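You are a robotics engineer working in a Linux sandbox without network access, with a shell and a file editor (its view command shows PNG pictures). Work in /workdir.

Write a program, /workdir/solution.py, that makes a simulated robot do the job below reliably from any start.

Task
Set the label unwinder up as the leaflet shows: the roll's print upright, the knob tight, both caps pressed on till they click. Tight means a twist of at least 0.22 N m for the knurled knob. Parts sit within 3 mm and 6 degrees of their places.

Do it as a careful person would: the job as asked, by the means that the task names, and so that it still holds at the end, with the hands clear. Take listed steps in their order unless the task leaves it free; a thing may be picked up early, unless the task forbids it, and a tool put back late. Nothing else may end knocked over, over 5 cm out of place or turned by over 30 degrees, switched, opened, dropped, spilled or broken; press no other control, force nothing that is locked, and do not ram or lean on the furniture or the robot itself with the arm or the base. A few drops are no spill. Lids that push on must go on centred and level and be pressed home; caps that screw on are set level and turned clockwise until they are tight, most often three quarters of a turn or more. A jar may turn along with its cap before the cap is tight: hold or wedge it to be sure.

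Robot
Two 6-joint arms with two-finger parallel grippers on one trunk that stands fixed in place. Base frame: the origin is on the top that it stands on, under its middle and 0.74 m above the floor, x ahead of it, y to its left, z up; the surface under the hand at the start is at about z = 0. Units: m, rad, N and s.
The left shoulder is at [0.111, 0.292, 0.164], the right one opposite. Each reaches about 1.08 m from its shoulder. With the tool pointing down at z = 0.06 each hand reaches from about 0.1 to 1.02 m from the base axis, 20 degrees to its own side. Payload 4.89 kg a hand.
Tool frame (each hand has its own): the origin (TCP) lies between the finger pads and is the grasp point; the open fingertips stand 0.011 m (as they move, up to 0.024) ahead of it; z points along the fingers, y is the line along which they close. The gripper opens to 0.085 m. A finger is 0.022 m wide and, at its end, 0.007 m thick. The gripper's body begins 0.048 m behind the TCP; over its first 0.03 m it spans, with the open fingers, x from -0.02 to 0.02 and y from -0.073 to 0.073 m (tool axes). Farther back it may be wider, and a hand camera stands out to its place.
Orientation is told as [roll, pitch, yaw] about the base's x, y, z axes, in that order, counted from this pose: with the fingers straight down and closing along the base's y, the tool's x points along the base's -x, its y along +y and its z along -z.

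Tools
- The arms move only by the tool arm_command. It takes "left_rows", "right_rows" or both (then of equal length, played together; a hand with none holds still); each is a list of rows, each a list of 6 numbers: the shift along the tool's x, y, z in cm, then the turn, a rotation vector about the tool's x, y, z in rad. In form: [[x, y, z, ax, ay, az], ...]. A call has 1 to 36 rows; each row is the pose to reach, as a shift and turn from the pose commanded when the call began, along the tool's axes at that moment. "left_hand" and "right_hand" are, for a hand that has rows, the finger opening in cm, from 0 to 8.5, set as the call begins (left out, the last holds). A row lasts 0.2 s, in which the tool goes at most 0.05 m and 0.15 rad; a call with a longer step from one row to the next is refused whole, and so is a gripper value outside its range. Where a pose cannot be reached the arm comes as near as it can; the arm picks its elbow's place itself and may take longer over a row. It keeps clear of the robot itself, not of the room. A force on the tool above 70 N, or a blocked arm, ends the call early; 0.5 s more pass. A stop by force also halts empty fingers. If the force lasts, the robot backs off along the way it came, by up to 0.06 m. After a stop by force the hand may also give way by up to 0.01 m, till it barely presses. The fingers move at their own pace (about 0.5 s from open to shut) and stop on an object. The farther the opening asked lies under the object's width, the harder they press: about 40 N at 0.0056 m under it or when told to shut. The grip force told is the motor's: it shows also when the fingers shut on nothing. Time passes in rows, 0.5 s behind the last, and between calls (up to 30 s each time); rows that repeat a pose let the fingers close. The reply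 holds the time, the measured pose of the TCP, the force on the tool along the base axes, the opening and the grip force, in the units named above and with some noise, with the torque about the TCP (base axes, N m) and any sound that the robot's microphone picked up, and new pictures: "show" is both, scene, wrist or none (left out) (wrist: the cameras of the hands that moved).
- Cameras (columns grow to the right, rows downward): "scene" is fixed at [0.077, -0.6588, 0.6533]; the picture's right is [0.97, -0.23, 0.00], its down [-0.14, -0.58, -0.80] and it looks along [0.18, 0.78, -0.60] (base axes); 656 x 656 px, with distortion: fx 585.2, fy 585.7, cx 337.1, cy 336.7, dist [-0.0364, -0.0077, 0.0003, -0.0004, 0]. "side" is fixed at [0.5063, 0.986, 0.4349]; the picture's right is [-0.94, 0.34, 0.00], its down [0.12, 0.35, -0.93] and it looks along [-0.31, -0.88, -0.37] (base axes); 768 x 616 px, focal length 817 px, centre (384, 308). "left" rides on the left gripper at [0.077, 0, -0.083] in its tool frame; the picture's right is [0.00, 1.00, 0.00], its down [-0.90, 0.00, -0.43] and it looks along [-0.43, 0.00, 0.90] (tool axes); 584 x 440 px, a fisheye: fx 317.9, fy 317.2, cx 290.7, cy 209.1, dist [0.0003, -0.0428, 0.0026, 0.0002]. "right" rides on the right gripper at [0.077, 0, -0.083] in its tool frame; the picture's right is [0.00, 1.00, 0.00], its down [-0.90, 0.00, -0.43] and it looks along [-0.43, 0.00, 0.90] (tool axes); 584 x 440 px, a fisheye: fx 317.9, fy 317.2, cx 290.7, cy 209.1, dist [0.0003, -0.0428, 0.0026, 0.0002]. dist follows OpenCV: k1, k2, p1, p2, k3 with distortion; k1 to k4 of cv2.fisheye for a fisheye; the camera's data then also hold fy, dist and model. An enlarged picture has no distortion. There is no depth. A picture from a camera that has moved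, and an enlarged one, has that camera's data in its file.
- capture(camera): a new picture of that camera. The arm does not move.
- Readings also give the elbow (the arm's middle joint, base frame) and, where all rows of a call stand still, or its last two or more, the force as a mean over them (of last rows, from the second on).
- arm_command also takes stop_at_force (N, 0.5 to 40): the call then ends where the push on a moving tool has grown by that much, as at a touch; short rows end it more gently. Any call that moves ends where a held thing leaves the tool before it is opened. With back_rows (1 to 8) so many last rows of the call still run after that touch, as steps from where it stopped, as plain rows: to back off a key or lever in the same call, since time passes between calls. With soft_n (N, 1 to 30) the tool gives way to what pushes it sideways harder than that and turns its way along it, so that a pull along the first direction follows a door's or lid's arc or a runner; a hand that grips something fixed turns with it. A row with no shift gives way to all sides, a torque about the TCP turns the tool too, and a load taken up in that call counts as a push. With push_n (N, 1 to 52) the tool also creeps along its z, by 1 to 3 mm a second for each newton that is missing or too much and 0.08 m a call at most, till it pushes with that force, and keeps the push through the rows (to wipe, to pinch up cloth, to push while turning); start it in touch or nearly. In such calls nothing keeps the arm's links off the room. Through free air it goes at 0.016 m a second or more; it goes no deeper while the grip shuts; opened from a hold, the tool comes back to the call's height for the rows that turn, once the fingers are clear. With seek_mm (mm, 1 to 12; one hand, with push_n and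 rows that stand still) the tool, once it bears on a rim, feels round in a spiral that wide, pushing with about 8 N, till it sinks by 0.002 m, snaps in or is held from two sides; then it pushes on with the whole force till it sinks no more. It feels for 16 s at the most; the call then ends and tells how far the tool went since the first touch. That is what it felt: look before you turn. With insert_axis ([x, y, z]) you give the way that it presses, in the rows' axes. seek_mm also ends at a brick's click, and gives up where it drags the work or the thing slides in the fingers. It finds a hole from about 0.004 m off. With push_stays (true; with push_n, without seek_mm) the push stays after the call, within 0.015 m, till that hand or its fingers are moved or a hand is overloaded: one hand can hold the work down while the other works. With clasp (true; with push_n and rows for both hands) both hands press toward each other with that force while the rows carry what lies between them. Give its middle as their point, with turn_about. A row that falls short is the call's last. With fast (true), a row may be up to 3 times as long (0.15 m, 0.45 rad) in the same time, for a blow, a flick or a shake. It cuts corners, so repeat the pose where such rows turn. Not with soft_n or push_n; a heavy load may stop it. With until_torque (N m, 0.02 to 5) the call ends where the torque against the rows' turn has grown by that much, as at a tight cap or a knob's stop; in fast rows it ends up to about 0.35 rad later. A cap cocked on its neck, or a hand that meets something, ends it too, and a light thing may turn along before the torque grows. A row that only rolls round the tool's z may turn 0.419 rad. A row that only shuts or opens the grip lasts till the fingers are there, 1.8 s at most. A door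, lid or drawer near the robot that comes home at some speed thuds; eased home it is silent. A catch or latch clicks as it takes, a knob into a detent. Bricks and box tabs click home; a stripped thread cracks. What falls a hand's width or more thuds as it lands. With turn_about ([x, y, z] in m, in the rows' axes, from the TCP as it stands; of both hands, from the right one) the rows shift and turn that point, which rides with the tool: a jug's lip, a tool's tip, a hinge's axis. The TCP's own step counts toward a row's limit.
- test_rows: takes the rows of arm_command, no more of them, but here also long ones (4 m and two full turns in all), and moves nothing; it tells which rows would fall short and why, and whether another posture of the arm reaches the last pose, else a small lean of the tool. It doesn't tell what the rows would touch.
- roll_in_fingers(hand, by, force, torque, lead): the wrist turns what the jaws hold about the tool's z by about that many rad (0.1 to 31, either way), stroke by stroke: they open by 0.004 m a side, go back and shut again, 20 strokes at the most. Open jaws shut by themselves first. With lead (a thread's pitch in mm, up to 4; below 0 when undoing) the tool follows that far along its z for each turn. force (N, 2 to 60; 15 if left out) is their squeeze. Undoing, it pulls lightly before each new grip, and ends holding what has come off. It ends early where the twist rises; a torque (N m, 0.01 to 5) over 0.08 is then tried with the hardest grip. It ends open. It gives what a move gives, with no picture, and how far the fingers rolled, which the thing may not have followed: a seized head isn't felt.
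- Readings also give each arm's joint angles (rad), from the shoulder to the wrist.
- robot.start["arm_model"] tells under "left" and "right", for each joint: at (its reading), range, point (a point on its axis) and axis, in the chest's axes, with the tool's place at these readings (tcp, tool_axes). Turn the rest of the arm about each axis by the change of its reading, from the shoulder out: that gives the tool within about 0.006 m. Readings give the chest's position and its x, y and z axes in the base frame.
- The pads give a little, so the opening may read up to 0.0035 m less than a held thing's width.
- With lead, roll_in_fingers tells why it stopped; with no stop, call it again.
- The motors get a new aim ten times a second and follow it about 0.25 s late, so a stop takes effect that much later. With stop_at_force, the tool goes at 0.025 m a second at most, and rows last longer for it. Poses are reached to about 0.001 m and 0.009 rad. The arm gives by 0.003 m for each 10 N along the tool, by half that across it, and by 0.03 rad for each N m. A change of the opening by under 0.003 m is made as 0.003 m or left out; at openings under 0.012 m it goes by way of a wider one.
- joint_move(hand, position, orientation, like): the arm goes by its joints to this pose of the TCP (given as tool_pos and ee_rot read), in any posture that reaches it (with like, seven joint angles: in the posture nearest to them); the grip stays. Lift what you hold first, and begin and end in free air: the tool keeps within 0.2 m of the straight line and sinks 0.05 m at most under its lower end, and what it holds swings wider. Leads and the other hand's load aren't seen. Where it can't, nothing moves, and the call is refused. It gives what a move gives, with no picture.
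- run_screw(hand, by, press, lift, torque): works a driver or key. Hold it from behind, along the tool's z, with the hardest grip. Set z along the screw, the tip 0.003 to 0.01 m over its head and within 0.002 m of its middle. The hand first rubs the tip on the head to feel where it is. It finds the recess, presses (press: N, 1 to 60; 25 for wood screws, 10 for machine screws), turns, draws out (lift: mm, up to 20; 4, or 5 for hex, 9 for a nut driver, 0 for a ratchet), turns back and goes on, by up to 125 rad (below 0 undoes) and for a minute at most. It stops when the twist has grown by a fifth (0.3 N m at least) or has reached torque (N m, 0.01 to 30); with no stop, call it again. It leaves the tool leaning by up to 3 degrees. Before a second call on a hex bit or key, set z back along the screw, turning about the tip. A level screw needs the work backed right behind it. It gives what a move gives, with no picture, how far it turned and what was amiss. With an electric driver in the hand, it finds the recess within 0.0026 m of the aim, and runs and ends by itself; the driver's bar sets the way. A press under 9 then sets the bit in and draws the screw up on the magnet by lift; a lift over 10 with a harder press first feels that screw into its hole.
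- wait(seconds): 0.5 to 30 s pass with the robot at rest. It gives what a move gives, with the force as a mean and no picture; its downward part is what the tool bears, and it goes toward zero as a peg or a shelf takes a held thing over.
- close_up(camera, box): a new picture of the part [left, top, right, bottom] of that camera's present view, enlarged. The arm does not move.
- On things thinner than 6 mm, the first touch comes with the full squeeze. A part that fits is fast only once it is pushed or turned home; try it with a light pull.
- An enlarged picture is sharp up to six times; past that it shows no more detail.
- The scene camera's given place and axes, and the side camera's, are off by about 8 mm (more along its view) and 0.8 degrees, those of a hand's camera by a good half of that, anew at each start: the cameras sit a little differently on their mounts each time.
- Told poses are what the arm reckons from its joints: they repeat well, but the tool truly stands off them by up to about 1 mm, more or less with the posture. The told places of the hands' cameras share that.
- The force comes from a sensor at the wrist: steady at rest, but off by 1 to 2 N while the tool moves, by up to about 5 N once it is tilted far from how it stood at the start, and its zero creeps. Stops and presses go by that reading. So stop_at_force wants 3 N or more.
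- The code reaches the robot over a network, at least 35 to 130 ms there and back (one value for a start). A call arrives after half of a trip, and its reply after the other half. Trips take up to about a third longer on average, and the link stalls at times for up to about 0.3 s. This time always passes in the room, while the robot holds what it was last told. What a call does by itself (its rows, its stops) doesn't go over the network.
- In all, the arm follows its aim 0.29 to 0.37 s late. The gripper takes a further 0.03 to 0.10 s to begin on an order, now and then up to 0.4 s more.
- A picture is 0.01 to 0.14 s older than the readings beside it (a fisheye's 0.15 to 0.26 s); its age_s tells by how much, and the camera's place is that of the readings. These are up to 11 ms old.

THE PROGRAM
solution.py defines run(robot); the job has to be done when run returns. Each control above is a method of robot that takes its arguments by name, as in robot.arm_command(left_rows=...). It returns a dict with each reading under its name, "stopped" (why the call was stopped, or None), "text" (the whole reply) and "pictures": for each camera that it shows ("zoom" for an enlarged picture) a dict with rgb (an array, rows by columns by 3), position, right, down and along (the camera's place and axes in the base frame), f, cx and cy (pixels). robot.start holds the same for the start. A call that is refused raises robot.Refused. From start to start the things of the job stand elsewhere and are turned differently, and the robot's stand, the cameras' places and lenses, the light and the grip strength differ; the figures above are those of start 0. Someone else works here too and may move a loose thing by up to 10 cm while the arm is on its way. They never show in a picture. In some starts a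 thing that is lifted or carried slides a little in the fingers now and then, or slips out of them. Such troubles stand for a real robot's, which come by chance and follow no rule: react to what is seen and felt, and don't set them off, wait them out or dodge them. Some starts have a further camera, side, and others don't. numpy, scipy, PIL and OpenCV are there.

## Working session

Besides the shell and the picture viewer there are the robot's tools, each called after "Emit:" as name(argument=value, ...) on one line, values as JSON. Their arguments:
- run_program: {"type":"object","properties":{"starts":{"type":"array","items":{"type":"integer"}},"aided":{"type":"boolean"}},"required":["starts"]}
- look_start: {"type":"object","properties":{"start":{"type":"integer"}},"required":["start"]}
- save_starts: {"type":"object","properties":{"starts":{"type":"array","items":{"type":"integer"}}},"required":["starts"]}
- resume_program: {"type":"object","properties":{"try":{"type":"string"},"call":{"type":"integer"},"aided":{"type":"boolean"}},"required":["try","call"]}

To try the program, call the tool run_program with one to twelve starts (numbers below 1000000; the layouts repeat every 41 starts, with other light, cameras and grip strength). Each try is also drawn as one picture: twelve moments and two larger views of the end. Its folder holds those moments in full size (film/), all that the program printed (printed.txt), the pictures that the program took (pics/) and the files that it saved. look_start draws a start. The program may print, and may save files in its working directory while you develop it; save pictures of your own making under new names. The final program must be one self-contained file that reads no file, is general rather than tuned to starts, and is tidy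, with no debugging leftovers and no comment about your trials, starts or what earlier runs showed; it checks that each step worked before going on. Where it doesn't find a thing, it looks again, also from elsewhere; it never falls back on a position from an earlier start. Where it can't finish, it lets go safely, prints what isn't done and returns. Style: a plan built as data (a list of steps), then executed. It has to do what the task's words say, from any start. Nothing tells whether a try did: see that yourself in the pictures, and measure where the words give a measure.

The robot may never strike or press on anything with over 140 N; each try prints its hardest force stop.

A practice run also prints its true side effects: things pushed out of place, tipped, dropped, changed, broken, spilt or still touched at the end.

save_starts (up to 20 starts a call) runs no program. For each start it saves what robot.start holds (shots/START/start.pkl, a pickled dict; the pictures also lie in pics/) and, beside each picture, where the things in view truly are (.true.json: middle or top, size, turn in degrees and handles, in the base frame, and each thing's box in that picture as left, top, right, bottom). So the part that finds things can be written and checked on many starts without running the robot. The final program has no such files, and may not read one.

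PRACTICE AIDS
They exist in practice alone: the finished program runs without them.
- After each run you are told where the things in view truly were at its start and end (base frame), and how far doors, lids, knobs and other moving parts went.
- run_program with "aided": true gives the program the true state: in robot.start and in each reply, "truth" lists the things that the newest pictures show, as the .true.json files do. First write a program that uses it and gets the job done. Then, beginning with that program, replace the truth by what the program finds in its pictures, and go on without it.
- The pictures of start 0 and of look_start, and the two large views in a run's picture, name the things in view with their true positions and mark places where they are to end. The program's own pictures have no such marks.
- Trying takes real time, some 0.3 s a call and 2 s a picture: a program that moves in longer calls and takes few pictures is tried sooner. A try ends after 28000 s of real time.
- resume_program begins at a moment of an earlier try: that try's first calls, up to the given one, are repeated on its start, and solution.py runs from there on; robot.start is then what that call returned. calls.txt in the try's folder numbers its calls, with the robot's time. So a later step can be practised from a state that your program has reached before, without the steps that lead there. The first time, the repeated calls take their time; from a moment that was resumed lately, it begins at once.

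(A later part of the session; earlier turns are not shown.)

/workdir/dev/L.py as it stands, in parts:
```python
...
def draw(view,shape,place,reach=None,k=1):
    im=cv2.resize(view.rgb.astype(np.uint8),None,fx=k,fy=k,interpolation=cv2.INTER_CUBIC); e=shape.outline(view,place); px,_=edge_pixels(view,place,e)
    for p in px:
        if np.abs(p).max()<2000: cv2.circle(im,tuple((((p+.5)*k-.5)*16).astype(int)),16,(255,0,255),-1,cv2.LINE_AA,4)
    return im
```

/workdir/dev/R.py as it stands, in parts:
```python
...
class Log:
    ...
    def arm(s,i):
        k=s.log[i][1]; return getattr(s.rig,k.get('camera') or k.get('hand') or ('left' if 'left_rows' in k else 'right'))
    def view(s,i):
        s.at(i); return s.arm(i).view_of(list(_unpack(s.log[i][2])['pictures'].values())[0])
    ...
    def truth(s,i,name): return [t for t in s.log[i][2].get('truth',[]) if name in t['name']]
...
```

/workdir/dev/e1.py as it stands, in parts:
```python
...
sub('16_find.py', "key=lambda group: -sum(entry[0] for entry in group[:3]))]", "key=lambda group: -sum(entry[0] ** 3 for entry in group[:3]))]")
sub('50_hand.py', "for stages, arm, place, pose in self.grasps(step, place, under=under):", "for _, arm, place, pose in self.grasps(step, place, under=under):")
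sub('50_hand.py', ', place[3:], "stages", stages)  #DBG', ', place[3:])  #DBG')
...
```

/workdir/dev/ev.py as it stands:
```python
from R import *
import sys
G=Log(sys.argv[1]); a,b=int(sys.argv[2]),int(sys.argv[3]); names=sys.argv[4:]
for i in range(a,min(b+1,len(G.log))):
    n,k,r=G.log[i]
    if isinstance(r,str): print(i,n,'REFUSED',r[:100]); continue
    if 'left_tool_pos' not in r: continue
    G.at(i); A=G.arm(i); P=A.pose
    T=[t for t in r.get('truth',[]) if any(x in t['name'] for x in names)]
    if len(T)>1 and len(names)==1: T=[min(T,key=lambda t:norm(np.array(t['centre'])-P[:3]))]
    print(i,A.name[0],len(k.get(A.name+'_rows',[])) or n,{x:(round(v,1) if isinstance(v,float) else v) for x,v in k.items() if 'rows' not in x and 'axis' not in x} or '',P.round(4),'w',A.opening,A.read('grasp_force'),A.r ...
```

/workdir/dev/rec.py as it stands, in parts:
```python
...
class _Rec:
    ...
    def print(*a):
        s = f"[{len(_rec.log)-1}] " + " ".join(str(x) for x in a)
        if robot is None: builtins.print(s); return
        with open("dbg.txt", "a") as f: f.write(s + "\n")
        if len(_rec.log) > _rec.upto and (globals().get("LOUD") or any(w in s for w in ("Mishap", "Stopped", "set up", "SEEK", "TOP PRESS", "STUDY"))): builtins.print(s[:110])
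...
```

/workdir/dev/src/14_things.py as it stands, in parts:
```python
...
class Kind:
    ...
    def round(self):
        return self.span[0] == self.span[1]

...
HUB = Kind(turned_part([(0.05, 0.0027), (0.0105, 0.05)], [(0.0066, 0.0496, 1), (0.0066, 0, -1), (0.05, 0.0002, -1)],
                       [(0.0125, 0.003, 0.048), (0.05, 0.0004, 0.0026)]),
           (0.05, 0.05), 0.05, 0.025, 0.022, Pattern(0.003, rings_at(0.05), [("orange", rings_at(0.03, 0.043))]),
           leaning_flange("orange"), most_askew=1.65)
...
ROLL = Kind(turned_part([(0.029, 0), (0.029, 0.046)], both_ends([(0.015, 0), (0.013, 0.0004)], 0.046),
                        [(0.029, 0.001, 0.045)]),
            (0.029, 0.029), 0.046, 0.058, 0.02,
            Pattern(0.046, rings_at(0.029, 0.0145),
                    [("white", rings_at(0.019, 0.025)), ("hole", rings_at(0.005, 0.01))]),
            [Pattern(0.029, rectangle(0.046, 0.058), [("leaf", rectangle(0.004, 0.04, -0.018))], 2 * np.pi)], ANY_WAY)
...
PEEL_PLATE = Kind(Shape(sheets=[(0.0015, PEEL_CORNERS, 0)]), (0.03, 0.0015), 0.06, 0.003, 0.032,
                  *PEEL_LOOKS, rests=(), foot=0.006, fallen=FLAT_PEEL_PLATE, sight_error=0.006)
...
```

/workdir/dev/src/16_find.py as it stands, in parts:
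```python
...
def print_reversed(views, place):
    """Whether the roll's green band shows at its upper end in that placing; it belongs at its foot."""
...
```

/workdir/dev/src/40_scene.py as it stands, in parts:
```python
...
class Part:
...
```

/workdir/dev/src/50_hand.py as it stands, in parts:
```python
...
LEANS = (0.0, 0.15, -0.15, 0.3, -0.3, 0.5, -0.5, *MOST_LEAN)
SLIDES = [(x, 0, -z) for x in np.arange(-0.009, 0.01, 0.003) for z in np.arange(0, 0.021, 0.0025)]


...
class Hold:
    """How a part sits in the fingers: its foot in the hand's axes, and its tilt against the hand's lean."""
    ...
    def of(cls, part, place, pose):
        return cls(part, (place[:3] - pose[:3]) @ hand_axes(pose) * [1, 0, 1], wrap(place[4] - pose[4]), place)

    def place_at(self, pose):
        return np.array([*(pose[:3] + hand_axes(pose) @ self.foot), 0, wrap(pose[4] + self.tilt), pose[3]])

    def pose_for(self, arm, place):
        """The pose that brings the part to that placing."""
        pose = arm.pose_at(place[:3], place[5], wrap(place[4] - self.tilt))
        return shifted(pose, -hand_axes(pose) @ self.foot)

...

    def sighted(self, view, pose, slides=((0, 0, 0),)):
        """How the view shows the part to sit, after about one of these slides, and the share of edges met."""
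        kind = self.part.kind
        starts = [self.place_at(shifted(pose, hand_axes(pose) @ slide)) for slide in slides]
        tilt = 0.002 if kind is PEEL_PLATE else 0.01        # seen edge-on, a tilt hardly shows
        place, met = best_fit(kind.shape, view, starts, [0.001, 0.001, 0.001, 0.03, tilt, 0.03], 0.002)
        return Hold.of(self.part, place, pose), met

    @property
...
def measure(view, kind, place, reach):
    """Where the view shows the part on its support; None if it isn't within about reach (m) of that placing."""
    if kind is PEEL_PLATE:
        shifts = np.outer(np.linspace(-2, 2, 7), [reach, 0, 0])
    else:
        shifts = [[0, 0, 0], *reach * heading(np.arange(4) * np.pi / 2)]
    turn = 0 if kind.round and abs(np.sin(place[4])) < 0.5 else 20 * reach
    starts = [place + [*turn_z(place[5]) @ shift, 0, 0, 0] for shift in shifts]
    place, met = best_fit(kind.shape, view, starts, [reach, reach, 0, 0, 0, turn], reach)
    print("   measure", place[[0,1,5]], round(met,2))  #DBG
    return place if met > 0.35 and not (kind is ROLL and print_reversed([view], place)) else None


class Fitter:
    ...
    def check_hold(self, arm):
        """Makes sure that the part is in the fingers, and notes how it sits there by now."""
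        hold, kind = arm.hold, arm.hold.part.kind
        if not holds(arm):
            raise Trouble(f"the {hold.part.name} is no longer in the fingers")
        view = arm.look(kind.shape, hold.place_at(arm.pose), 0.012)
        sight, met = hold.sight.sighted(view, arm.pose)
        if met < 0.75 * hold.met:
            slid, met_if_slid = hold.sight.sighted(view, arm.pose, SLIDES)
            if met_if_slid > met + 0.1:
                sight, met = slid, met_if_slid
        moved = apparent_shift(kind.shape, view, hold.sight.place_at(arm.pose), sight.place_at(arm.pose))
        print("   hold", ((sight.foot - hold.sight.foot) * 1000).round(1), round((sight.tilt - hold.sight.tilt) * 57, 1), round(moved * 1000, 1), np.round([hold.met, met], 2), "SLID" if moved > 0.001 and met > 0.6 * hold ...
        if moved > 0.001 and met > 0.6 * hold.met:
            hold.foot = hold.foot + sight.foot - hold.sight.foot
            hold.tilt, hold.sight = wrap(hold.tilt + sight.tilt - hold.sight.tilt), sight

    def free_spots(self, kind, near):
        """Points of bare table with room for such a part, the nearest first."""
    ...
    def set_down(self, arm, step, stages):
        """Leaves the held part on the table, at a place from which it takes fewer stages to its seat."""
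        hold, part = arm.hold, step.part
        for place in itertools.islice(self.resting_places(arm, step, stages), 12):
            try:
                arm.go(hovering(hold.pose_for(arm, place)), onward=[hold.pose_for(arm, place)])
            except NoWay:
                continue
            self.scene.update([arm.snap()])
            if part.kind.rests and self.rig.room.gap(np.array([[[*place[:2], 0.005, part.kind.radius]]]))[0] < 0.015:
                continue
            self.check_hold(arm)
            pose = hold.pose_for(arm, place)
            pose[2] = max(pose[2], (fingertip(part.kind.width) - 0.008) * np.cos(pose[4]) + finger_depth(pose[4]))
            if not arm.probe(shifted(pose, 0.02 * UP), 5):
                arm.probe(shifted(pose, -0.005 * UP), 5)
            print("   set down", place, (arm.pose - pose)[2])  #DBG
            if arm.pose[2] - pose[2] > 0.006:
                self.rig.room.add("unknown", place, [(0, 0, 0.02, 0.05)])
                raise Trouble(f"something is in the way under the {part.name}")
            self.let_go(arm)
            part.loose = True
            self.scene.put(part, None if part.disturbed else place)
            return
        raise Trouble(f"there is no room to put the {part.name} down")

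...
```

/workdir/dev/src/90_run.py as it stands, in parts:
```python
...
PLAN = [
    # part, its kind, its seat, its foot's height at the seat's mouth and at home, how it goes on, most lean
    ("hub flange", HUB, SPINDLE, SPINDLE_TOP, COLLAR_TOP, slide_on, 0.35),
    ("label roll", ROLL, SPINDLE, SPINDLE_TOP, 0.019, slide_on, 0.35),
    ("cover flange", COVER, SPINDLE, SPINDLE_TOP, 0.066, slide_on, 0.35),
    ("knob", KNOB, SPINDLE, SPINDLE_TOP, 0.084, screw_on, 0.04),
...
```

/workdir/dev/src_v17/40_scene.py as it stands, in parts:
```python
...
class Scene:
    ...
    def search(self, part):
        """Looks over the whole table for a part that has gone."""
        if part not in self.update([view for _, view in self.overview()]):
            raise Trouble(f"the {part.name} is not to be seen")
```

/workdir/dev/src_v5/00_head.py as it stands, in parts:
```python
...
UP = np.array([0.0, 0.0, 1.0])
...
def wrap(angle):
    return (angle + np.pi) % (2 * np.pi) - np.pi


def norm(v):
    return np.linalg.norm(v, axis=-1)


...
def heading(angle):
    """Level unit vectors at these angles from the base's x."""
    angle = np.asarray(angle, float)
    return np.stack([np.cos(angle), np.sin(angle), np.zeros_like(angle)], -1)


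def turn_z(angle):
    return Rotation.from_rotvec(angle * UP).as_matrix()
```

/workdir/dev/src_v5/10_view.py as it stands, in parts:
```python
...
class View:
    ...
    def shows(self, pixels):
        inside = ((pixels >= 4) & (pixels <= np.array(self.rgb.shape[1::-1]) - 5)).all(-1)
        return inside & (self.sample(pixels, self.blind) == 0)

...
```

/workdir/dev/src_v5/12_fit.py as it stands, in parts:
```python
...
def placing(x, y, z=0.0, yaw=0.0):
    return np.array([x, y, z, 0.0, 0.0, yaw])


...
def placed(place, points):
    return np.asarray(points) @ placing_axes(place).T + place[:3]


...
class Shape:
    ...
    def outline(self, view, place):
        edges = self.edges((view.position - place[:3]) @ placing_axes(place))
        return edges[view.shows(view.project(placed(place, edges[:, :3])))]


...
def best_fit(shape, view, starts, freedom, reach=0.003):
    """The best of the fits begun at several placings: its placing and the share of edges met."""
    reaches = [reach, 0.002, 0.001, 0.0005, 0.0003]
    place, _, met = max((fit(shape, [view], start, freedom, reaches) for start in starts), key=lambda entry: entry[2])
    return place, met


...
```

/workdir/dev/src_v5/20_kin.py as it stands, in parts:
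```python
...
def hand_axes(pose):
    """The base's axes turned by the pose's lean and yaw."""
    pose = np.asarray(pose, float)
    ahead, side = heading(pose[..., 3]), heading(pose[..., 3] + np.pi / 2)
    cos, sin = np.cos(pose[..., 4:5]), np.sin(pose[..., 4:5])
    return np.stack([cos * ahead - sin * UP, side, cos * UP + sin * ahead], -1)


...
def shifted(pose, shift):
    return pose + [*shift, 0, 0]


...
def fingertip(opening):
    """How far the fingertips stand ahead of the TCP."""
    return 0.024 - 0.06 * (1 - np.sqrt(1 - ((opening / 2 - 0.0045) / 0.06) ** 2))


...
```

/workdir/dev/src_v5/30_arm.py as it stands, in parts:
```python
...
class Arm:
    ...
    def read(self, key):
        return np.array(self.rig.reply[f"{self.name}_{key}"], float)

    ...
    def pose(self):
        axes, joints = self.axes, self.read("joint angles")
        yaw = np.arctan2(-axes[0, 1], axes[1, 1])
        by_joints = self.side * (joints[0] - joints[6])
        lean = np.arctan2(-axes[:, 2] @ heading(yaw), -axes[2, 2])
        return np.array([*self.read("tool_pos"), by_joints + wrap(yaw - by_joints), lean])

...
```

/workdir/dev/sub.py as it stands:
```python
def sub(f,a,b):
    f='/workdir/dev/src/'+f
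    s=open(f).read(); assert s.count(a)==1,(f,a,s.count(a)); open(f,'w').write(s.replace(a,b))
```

View /workdir/dev/o.png

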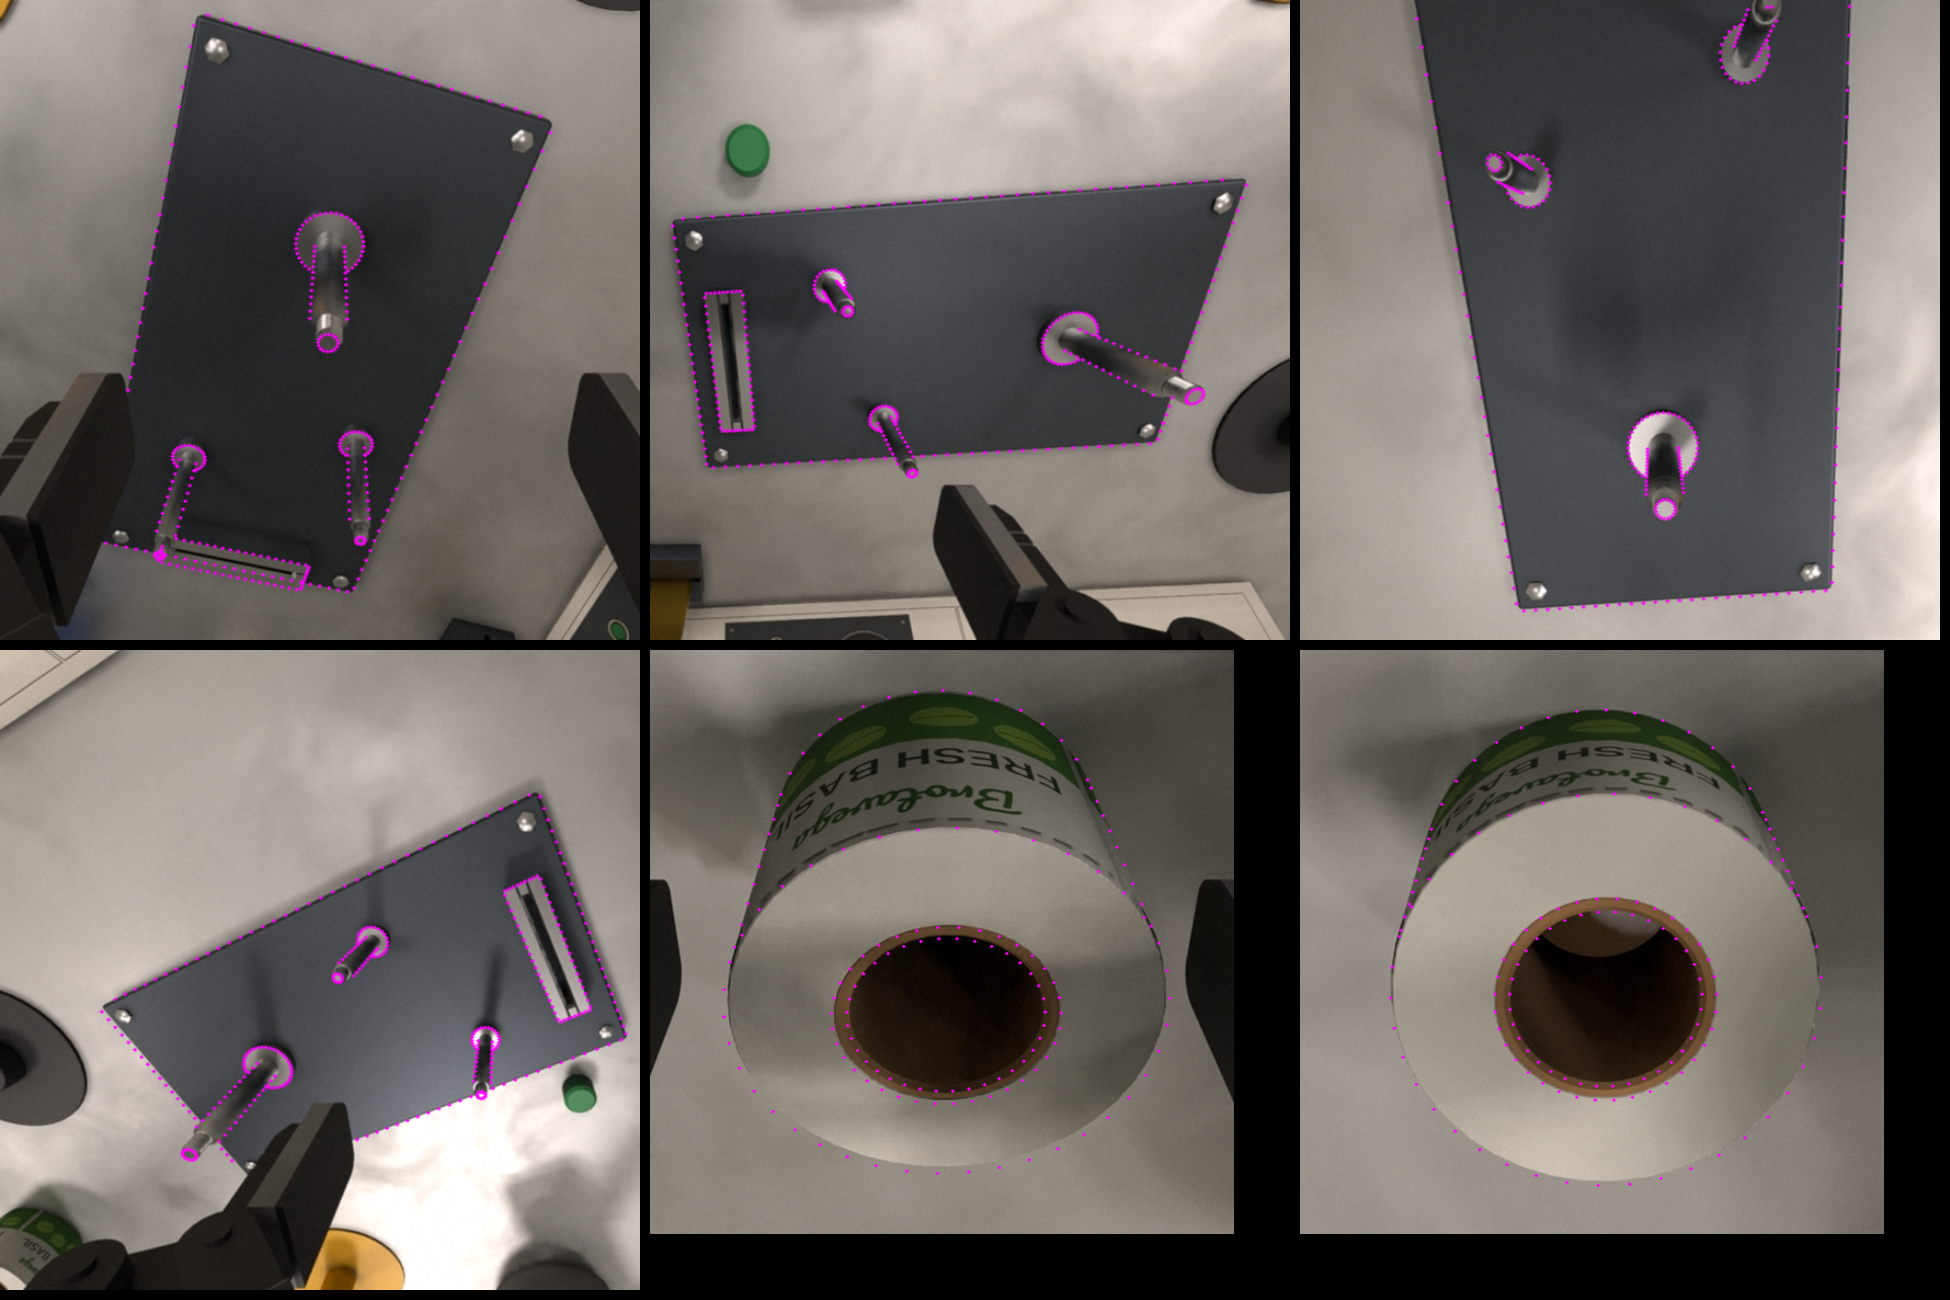

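```bash
cd /workdir/dev; cat > m1.py <<'EOF'
from R import *
exec(open('/workdir/dev/src/90_run.py').read())
import re
from multiprocessing import Pool
NAMES={'hub flange':'hub','label roll':'label roll','cover flange':'cover','knob':'knurled','white roller':'guide roller','blue roller':'guide roller',"white roller's cap":'retaining',"blue roller's cap":'retaining',"peel plate":'peel plate'}
def measure2(view, kind, place, reach, fz):
    if kind is PEEL_PLATE: shifts = np.outer(np.linspace(-2, 2, 7), [reach, 0, 0])
    else: shifts = [[0, 0, 0], *reach * heading(np.arange(4) * np.pi / 2)]
    turn = 0 if kind.round and abs(np.sin(place[4])) < 0.5 else 20 * reach
    starts = [place + [*turn_z(place[5]) @ shift, 0, 0, 0] for shift in shifts]
    seen, met = best_fit(kind.shape, view, starts, [reach, reach, fz, 0, 0, turn], reach)
    raw=seen.copy()
    ray=placed(seen,kind.shape.outline(view,seen)[:,:3]).mean(0)-view.position
    seen[:3]-=ray*(seen[2]-place[2])/ray[2]
    return seen,raw,met
def one(run):
    G=Log(run); L=open(G.dir+'/dbg.txt').read().split('\n'); out=[]
    kinds={name:kind for name,kind,*rest in PLAN}; cur=None
    for l in L:
        m=re.match(r"\[\d+\] ([a-z' ]+) (left|right) \[[^\]]*\] \[([^\]]*)\]",l)
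        if m and m.group(1) in kinds: cur=m.group(1); rot=np.array(m.group(3).split(),float); k=0
        m=re.match(r'\[(\d+)\] +measure \[([^\]]*)\] ([\d.]+)',l)
        if m and abs(rot[:2]).max()<1e-3:
            i=int(m.group(1)); A=G.arm(i); v=G.view(i); kind=kinds[cur]; x,y,yaw=map(float,m.group(2).split())
            T=[t['centre'] for t in G.log[i][2].get('truth',[]) if NAMES[cur] in t['name'] and 'stand' not in t['name']]
            T=[t for t in T if norm(np.array(t[:2])-[x,y])<.006 and abs(t[2]-kind.foot-kind.height/2)<.002]
            if T and k>0:
                place=placing(x,y,kind.foot,yaw); ahead=heading(A.pose[3])
                # error of the arm's own reckoning: true grip point is unknown, so compare with truth along the hand's x
                a,_,m0=measure2(v,kind,place,.002,0); b,raw,m1=measure2(v,kind,place,.002,.001)
                out.append((cur,run,i,k,m0,m1,*[(p[:3]-T[0])@ahead*1000 for p in (a,b,raw)],(raw[2]-kind.foot)*1000))
            k+=1
    return out
if __name__=='__main__':
    runs=[os.path.basename(d) for p in ('025','028','031','033') for d in sorted(glob.glob(f'/workdir/runs/{p}_*'))]
    with Pool(2) as P: res=sum(P.map(one,runs),[])
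    for name,*_ in PLAN:
      for k in (1,2):
        a=np.array([x[4:] for x in res if x[0]==name and x[3]==k])
        print(name,k,len(a),'met min',a[:,:2].min(0).round(2),'mean',a[:,:2].mean(0).round(2),'err mean',a[:,2:].mean(0).round(2),'rms',np.sqrt((a[:,2:]**2).mean(0)).round(2),'max',abs(a[:,2:]).max(0).round(1))
EOF
time python3 m1.py
```

```text
hub flange 1 37 met min [0.38 0.42] mean [0.68 0.69] err mean [ 0.55  0.55  0.65 -0.13] rms [0.94 0.93 1.02 0.42] max [1.9 1.9 2.2 1.7]
hub flange 2 37 met min [0.36 0.41] mean [0.69 0.7 ] err mean [0.68 0.64 0.54 0.16] rms [1.02 1.   0.93 0.46] max [1.8 1.8 1.8 1.9]
label roll 1 42 met min [0.28 0.48] mean [0.57 0.64] err mean [ 0.06  0.05  0.22 -0.24] rms [0.8  0.81 0.63 0.75] max [2.  1.7 1.4 1.9]
label roll 2 35 met min [0.41 0.52] mean [0.6  0.63] err mean [0.28 0.29 0.21 0.07] rms [0.83 0.86 0.76 0.38] max [1.9 1.9 1.6 1.2]
cover flange 1 38 met min [0.36 0.42] mean [0.55 0.57] err mean [ 0.53  0.49  0.5  -0.02] rms [0.82 0.79 0.79 0.31] max [1.7 1.7 1.8 1.1]
cover flange 2 38 met min [0.4  0.42] mean [0.56 0.56] err mean [0.52 0.47 0.36 0.14] rms [0.81 0.78 0.71 0.36] max [1.7 1.7 1.7 1. ]
knob 1 39 met min [0.44 0.46] mean [0.64 0.65] err mean [0.46 0.46 0.39 0.07] rms [0.95 0.93 0.83 0.48] max [2.  2.  1.6 1.6]
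knob 2 39 met min [0.43 0.46] mean [0.63 0.64] err mean [0.78 0.78 0.73 0.05] rms [1.11 1.11 1.07 0.4 ] max [2.4 2.4 2.3 1. ]
white roller 1 34 met min [0.64 0.74] mean [0.77 0.85] err mean [0.4  0.38 0.06 0.37] rms [0.83 0.81 0.67 0.43] max [2.1 2.  1.7 0.8]
white roller 2 34 met min [0.48 0.58] mean [0.67 0.72] err mean [0.46 0.43 0.13 0.36] rms [0.89 0.87 0.8  0.43] max [2.6 2.6 2.7 0.8]
blue roller 1 37 met min [0.62 0.77] mean [0.83 0.89] err mean [0.32 0.3  0.04 0.29] rms [0.68 0.66 0.55 0.37] max [1.7 1.7 1.4 0.8]
blue roller 2 37 met min [0.51 0.56] mean [0.73 0.79] err mean [0.43 0.39 0.09 0.34] rms [0.82 0.79 0.65 0.42] max [2.  1.9 1.6 0.8]
white roller's cap 1 34 met min [0.81 0.8 ] mean [0.93 0.93] err mean [ 0.14  0.15 -0.09  0.31] rms [0.6  0.6  0.54 0.38] max [1.4 1.4 1.1 0.7]
white roller's cap 2 34 met min [0.47 0.55] mean [0.86 0.9 ] err mean [ 0.39  0.4  -0.13  0.7 ] rms [0.82 0.82 0.72 0.84] max [1.8 1.9 1.8 2.8]
blue roller's cap 1 37 met min [0. 0.] mean [0.9 0.9] err mean [ 0.1   0.11 -0.19  0.38] rms [0.7  0.7  0.71 0.45] max [1.9 1.9 1.7 0.9]
blue roller's cap 2 36 met min [0.58 0.73] mean [0.86 0.9 ] err mean [ 0.21  0.23 -0.2   0.53] rms [0.7  0.71 0.65 0.6 ] max [1.6 1.6 1.4 1.1]
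peel plate 1 33 met min [0.6  0.83] mean [0.83 0.91] err mean [ 0.04  0.08 -0.18  0.38] rms [0.76 0.77 0.76 0.44] max [1.5 1.6 1.5 0.8]
peel plate 2 33 met min [0.44 0.55] mean [0.65 0.72] err mean [ 0.    0.03 -0.2   0.34] rms [0.72 0.72 0.74 0.4 ] max [1.5 1.5 1.5 0.7]
real	0m32.381s
user	0m56.971s
sys	0m0.794s
```

```bash
cd /workdir/runs; grep -H " hold " 0{25,28,29,30,31,33}*/dbg.txt | python3 -c "
import sys,re
rows=[]
for l in sys.stdin:
    m=re.search(r'\[([\d. ]+)\] *(SLID)? *$',l.strip()+' ')
    a,b=map(float,m.group(1).split()); rows.append((b/max(a,.01),a,l.strip()))
print(len(rows))
for r in sorted(rows)[:14]: print(round(r[0],2),r[2])
print('lowest first met'); 
for r in sorted(rows,key=lambda r:r[1])[:6]: print(r[2])
print('slid')
for r in rows:
    if 'SLID' in r[2]: print(r[2].replace('/dbg.txt',''))
"; cd ../dev;  grep -n "45[5-9]\]\|46[0-4]\]" ../runs/033_start364/dbg.txt; python3 ev.py 033_start364 451 464 roller; python3 ev.py 033_start364 405 412 cover;  python3 ev.py 033_start364 133 140 hub
```

```text
108:[456]    hold [-1.  0.  0.] 0.2 0.9 [0.72 0.66] 
109:[458]    lower True 34.1 None
110:[459]    hold [-0.5  0.   0.2] -0.2 0.5 [0.72 0.74] 
111:[460]    SEEK -1.1 None
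112:[461]    lower True -1.1 None
113:[464]    at seat [-0.3 -0.1  0.3 -4.1 -6.7  0. ] 0.89
451 r 2 {'right_hand': 1.8} [ 0.3095 -0.2216  0.0431  0.255   0.    ] w 0.0255 28.9 [-0.4 -0.4 -0.4]   ([0.308, -0.222, 0.025], 1)
453 r 7  [ 0.3087 -0.2216  0.1278  0.255   0.    ] w 0.0255 29.0 [-0.3  0.1 -1. ]   ([0.308, -0.222, 0.109], 1)
455 r 12  [ 0.2507 -0.0571  0.1383  1.311  -0.004 ] w 0.0255 28.7 [-0.2 -0.2 -1. ]   ([0.25, -0.058, 0.12], 0)
457 r 4  [ 0.2509 -0.0566  0.1252  1.311  -0.005 ] w 0.0255 29.3 [-0.3  0.2 -0.8]   ([0.25, -0.058, 0.107], 1)
458 r 16 {'stop_at_force': 8} [ 0.2511 -0.0552  0.0932  1.3111 -0.014 ] w 0.0255 29.2 [-0.4  5.  -1.3] the force on the tool changed by as   ([0.25, -0.056, 0.076], 1)
460 r 3 {'push_n': 10, 'seek_mm': 4} [ 0.2512 -0.0529  0.058   1.2999  0.019 ] w 0.0253 28.0 [-2.4 -2.8 11.5]   ([0.25, -0.055, 0.041], 0)
461 r 2 {'stop_at_force': 8} [ 0.2511 -0.0527  0.058   1.298   0.019 ] w 0.0253 28.9 [-3.5 -3.6 17.1]   ([0.25, -0.055, 0.041], 0)
462 r 2 {'right_hand': 4.0} [ 0.2511 -0.0527  0.0579  1.298   0.019 ] w 0.0405 0.0 [-0.3 -0.2 -0.5]   ([0.25, -0.055, 0.041], 0)
463 r 7  [ 0.2514 -0.0526  0.1434  1.298   0.019 ] w 0.0405 0.1 [-0.6 -0.4 -0.7]   ([0.25, -0.055, 0.041], 0)
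405 r 2 {'right_hand': 2.4} [0.3522 0.2322 0.0289 0.786  0.    ] w 0.0319 29.1 [ 0.   0.1 -0.1]   ([0.353, 0.232, 0.009], 1)
407 r 7  [0.3522 0.2319 0.1136 0.786  0.    ] w 0.0319 28.8 [-0.2 -0.1 -0.6]   ([0.352, 0.232, 0.089], 3)
409 r 9  [0.2855 0.0692 0.1422 0.786  0.    ] w 0.0319 29.1 [ 0.4  0.1 -1.1]   ([0.285, 0.069, 0.117], 3)
411 r 4  [0.2858 0.0698 0.1355 0.785  0.005 ] w 0.0319 28.9 [-0.1 -0.2 -0.5]   ([0.285, 0.069, 0.11], 3)
412 r 10 {'stop_at_force': 8} [0.2858 0.07   0.1005 0.785  0.005 ] w 0.0319 29.1 [-0.4  0.3  0.3] the force on the tool changed by as   ([0.285, 0.07, 0.076], 3)
133 r 2 {'right_hand': 1.7} [0.0999 0.0279 0.0472 0.8403 0.149 ] w 0.0235 29.0 [ 0.2 -0.3  0.2]   ([0.098, 0.025, 0.025], 0)
135 r 7  [0.1081 0.0372 0.1317 0.8404 0.15  ] w 0.0235 28.9 [ 0.7 -0.2 -0.6]   ([0.106, 0.034, 0.11], 0)
137 r 9  [0.288  0.0714 0.1607 0.785  0.15  ] w 0.0235 29.4 [-0.4 -0.3 -0.3]   ([0.286, 0.069, 0.139], 0)
139 r 4  [0.2879 0.0714 0.1494 0.785  0.15  ] w 0.0235 29.2 [ 0.1 -0.1 -0.2]   ([0.286, 0.069, 0.128], 0)
140 r 20 {'stop_at_force': 8} [0.2872 0.0718 0.0625 0.785  0.15  ] w 0.0235 28.8 [ 0.2 -0.1  0.5] the force on the tool changed by as   ([0.285, 0.069, 0.041], 0)Traceback (most recent call last):
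  File "<string>", line 6, in <module>
    a,b=map(float,m.group(1).split()); rows.append((b/max(a,.01),a,l.strip()))
    ^^^
ValueError: too many values to unpack (expected 2)
```

```bash
cd /workdir/runs; grep -H "\]    hold " 0{25,28,29,30,31,33}*/dbg.txt | python3 -c "
import sys,re
rows=[]
for l in sys.stdin:
    v=re.findall(r'\[([-\d. ]+)\]',l)[-1].split()
    if len(v)!=2: continue
    a,b=map(float,v); rows.append((b/max(a,.01),a,l.strip().replace('/dbg.txt','')))
print(len(rows))
for r in sorted(rows)[:14]: print(round(r[0],2),r[2])
print('lowest first met'); 
for r in sorted(rows,key=lambda r:r[1])[:6]: print(r[2])
print('slid')
for r in rows:
    if 'SLID' in r[2]: print(r[2])
"
```

```text
137
0.09 033_start364:[89]    hold [-0.2  0.  -0. ] -0.1 0.2 [0.86 0.08]
0.13 033_start364:[92]    hold [0.5 0.  1.4] 0.1 1.8 [0.86 0.11]
0.17 033_start364:[86]    hold [ -9.6   0.  -13.5] -0.4 20.5 [0.86 0.15]
0.24 033_start364:[95]    hold [-0.2  0.   0.3] 0.1 0.1 [0.86 0.21]
0.58 031_start131:[437]    hold [ 8.6  0.  -1. ] 0.7 7.3 [0.45 0.26]
0.7 030_start124:[251]    hold [-0.6 -0.  -0.7] -0.3 1.5 [0.77 0.54] SLID
0.73 031_start132:[245]    hold [ 0.6  0.  -0.1] 0.1 0.7 [0.84 0.61]
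0.8 031_start134:[278]    hold [-0.2 -0.  -0.1] -0.1 0.4 [0.83 0.66]
0.8 031_start128:[256]    hold [ 0.5 -0.  -0.1] -0.1 0.4 [0.84 0.67]
0.81 031_start126:[251]    hold [-0.2  0.  -0.2] -0.0 0.4 [0.72 0.58]
0.81 030_start121:[358]    hold [ 0.2 -0.  -0.3] -0.1 0.2 [0.8  0.65]
0.82 033_start364:[541]    hold [0.2 0.  1.1] -0.2 0.9 [0.71 0.58]
0.82 031_start133:[371]    hold [-0.4  0.  -0. ] -0.1 0.5 [0.79 0.65]
0.84 030_start125:[340]    hold [0.8 0.  0.2] -0.0 0.9 [0.57 0.48]
lowest first met
033_start364:[138]    hold [ 0.4  0.  -2.1] 0.8 0.8 [0.41 0.79]
030_start124:[132]    hold [ 0.7  0.  -0.3] -0.3 0.6 [0.42 0.45]
031_start131:[437]    hold [ 8.6  0.  -1. ] 0.7 7.3 [0.45 0.26]
030_start121:[462]    hold [ 0.6  0.  -0.5] 0.2 0.3 [0.46 0.57]
030_start125:[132]    hold [-0.1  0.  -1. ] -0.3 0.8 [0.46 0.46]
031_start129:[124]    hold [0.1 0.  0.4] -0.2 0.3 [0.54 0.6 ]
slid
030_start124:[251]    hold [-0.6 -0.  -0.7] -0.3 1.5 [0.77 0.54] SLID
030_start125:[406]    hold [0.7 0.  0.7] 0.2 1.1 [0.71 0.71] SLID
030_start125:[453]    hold [-0.7 -0.  -0.7] 0.1 1.1 [0.66 0.77] SLID
031_start127:[129]    hold [-0.3  0.  -3.4] -0.3 2.5 [0.64 0.61] SLID
031_start127:[148]    hold [0.  0.  1.6] 0.3 1.2 [0.68 0.75] SLID
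031_start129:[253]    hold [-0.7  0.  -0.6] 0.1 1.3 [0.77 0.85] SLID
031_start130:[104]    hold [ 0.7 -0.  -7. ] -0.6 6.7 [0.66 0.64] SLID
031_start130:[226]    hold [-1. -0.  0.] 0.0 1.0 [0.93 0.86] SLID
031_start133:[86]    hold [ -0.4  -0.  -14.2] -0.2 11.9 [0.81 0.8 ] SLID
031_start133:[124]    hold [-0.3  0.  -3.5] -0.4 2.6 [0.69 0.67] SLID
031_start133:[180]    hold [-0.7  0.  -5.5] 0.4 4.1 [0.64 0.73] SLID
031_start135:[143]    hold [0.8 0.  0.3] 0.6 1.1 [0.7  0.77] SLID
033_start364:[410]    hold [-0.4  0.  -4.4] -0.3 3.2 [0.61 0.55] SLID
033_start40:[260]    hold [-1.3  0.  -0. ] 0.0 1.4 [0.87 0.87] SLID
033_start40:[336]    hold [0.7 0.  0.7] -0.0 1.4 [0.81 0.89] SLID
```

```bash
cd /workdir/dev; cat > e3.py <<'EOF'
from sub import sub
sub('50_hand.py', '''SLIDES = [(x, 0, -z) for x in np.arange(-0.009, 0.01, 0.003) for z in np.arange(0, 0.021, 0.0025)]
''', '''# Ways in which a part may slip in the fingers: across them, toward their tips, and swinging about their tips.
SLIDES = list(itertools.product(np.arange(-0.009, 0.01, 0.003), np.arange(0, 0.026, 0.0025), [0]))
SWINGS = list(itertools.product((-0.005, 0, 0.005), np.arange(0, 0.031, 0.005), np.arange(-1.4, 1.5, 0.2)))
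''')
sub('50_hand.py', '''    def sighted(self, view, pose, slides=((0, 0, 0),)):
        """How the view shows the part to sit, after about one of these slides, and the share of edges met."""
        kind = self.part.kind
        starts = [self.place_at(shifted(pose, hand_axes(pose) @ slide)) for slide in slides]
        tilt = 0.002 if kind is PEEL_PLATE else 0.01        # seen edge-on, a tilt hardly shows
        place, met = best_fit(kind.shape, view, starts, [0.001, 0.001, 0.001, 0.03, tilt, 0.03], 0.002)
        return Hold.of(self.part, place, pose), met
''', '''    def slipped(self, across, down, swing):
        tips = (0.003 - fingertip(self.part.kind.width)) * UP
        foot = Rotation.from_rotvec([0, swing, 0]).apply(self.foot + [across, 0, -down] - tips) + tips
        return replace(self, foot=foot, tilt=self.tilt + swing)

    def sighted(self, view, pose, slips=((0, 0, 0),)):
        """How the view shows the part to sit, after about one of these slips, and the share of edges met."""
        kind = self.part.kind
        starts = [self.slipped(*slip).place_at(pose) for slip in slips]
        shift, tilt = 0.001, 0.002 if kind is PEEL_PLATE else 0.01      # seen edge-on, a tilt hardly shows
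        if slips is SWINGS:
            shift, tilt = 0.002, 0.1
        place, met = best_fit(kind.shape, view, starts, [shift, shift, shift, 0.03, tilt, 0.03], 2 * shift)
        return Hold.of(self.part, place, pose), met
''')
sub('50_hand.py', '''        """Makes sure that the part is in the fingers, and notes how it sits there by now."""''',
 '''        """Makes sure that the part is in the fingers and notes how it sits there by now; tells whether that shows."""''')
sub('50_hand.py', '''        if met < 0.75 * hold.met:
            slid, met_if_slid = hold.sight.sighted(view, arm.pose, SLIDES)
            if met_if_slid > met + 0.1:
                sight, met = slid, met_if_slid
''', '''        for slips, share in ((SLIDES, 0.75), (SWINGS, 0.5)):
            if met < share * hold.met:
                slid, met_if_slid = hold.sight.sighted(view, arm.pose, slips)
                if met_if_slid > met + 0.1:
                    sight, met = slid, met_if_slid
''')
sub('50_hand.py', '''            hold.tilt, hold.sight = wrap(hold.tilt + sight.tilt - hold.sight.tilt), sight
''', '''            hold.tilt, hold.sight = wrap(hold.tilt + sight.tilt - hold.sight.tilt), sight
        return met > 0.45 * hold.met
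''')
sub('50_hand.py', '''            self.check_hold(arm)
            pose = hold.pose_for(arm, place)
''', '''            sure = self.check_hold(arm)
            pose = hold.pose_for(arm, place)
''')
sub('50_hand.py', "            if arm.pose[2] - pose[2] > 0.006:\n", "            if sure and arm.pose[2] - pose[2] > 0.006:\n")
sub('50_hand.py', '''        self.check_hold(arm)
        if abs(hold.tilt) > step.lean + 0.05:
''', '''        if not self.check_hold(arm) or abs(hold.tilt) > step.lean + 0.05:
''')
# measure: a little freedom in height
sub('50_hand.py', '''    place, met = best_fit(kind.shape, view, starts, [reach, reach, 0, 0, 0, turn], reach)
    print("   measure", place[[0,1,5]], round(met,2))  #DBG
    return place if met > 0.35 and not (kind is ROLL and print_reversed([view], place)) else None
''', '''    seen, met = best_fit(kind.shape, view, starts, [reach, reach, 0.001, 0, 0, turn], reach)
    print("   measure", seen[[0,1,5]], round(met,2))  #DBG
    if met < 0.3 or kind is ROLL and print_reversed([view], seen):
        return None
    return np.r_[seen[:2], place[2], seen[3:]]
''')
EOF
python3 e3.py; cat > h1.py <<'EOF'
from R import *
exec(open('/workdir/dev/src/90_run.py').read())
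G=Log('033_start364'); A=G.rig.right
v=G.view(82); part=Part('hub',HUB)
hold=Hold.of(part,measure(v,HUB,placing(.102,.1397,0,A.pose[3]),.002),A.pose); hold.sight,hold.met=hold.sighted(v,A.pose); print(hold.foot,hold.met)
ims=[]
for i in (86,89,92,95):
    v=G.view(i); t=time.time(); s,met=hold.sight.sighted(v,A.pose,SWINGS); p=s.place_at(A.pose)
    print(i,s.foot,s.tilt*57.3,met,placed(p,[0,0,.025]),[(t['centre'],t['tilt']) for t in G.truth(i,'hub')],time.time()-t)
    ims.append(cv2.resize(draw(v,HUB.shape,p),(480,440)))
cv2.imwrite('o.png',np.hstack(ims)[...,::-1])
EOF
python3 h1.py
```

```text
   measure [0.1024 0.14   0.78  ] 0.61
[ 0.0017 -0.     -0.0451] 0.8556701030927835
86 [-0.0344  0.     -0.0517] 52.30770957424152 0.7857142857142857 [0.2746 0.0582 0.1217] [([0.272, 0.058, 0.123], 53)] 1.895090103149414
89 [-0.0355  0.     -0.05  ] 54.98692871186206 0.7142857142857143 [0.2749 0.058  0.0968] [([0.273, 0.057, 0.098], 55)] 1.8933992385864258
92 [-0.0397  0.     -0.0439] 63.0728099386121 0.855072463768116 [0.2591 0.0589 0.0854] [([0.257, 0.058, 0.086], 63)] 1.8754456043243408
95 [-0.0408 -0.     -0.0413] 66.96004051521511 0.8484848484848485 [0.2578 0.0531 0.0638] [([0.257, 0.052, 0.065], 68)] 1.8512978553771973
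```

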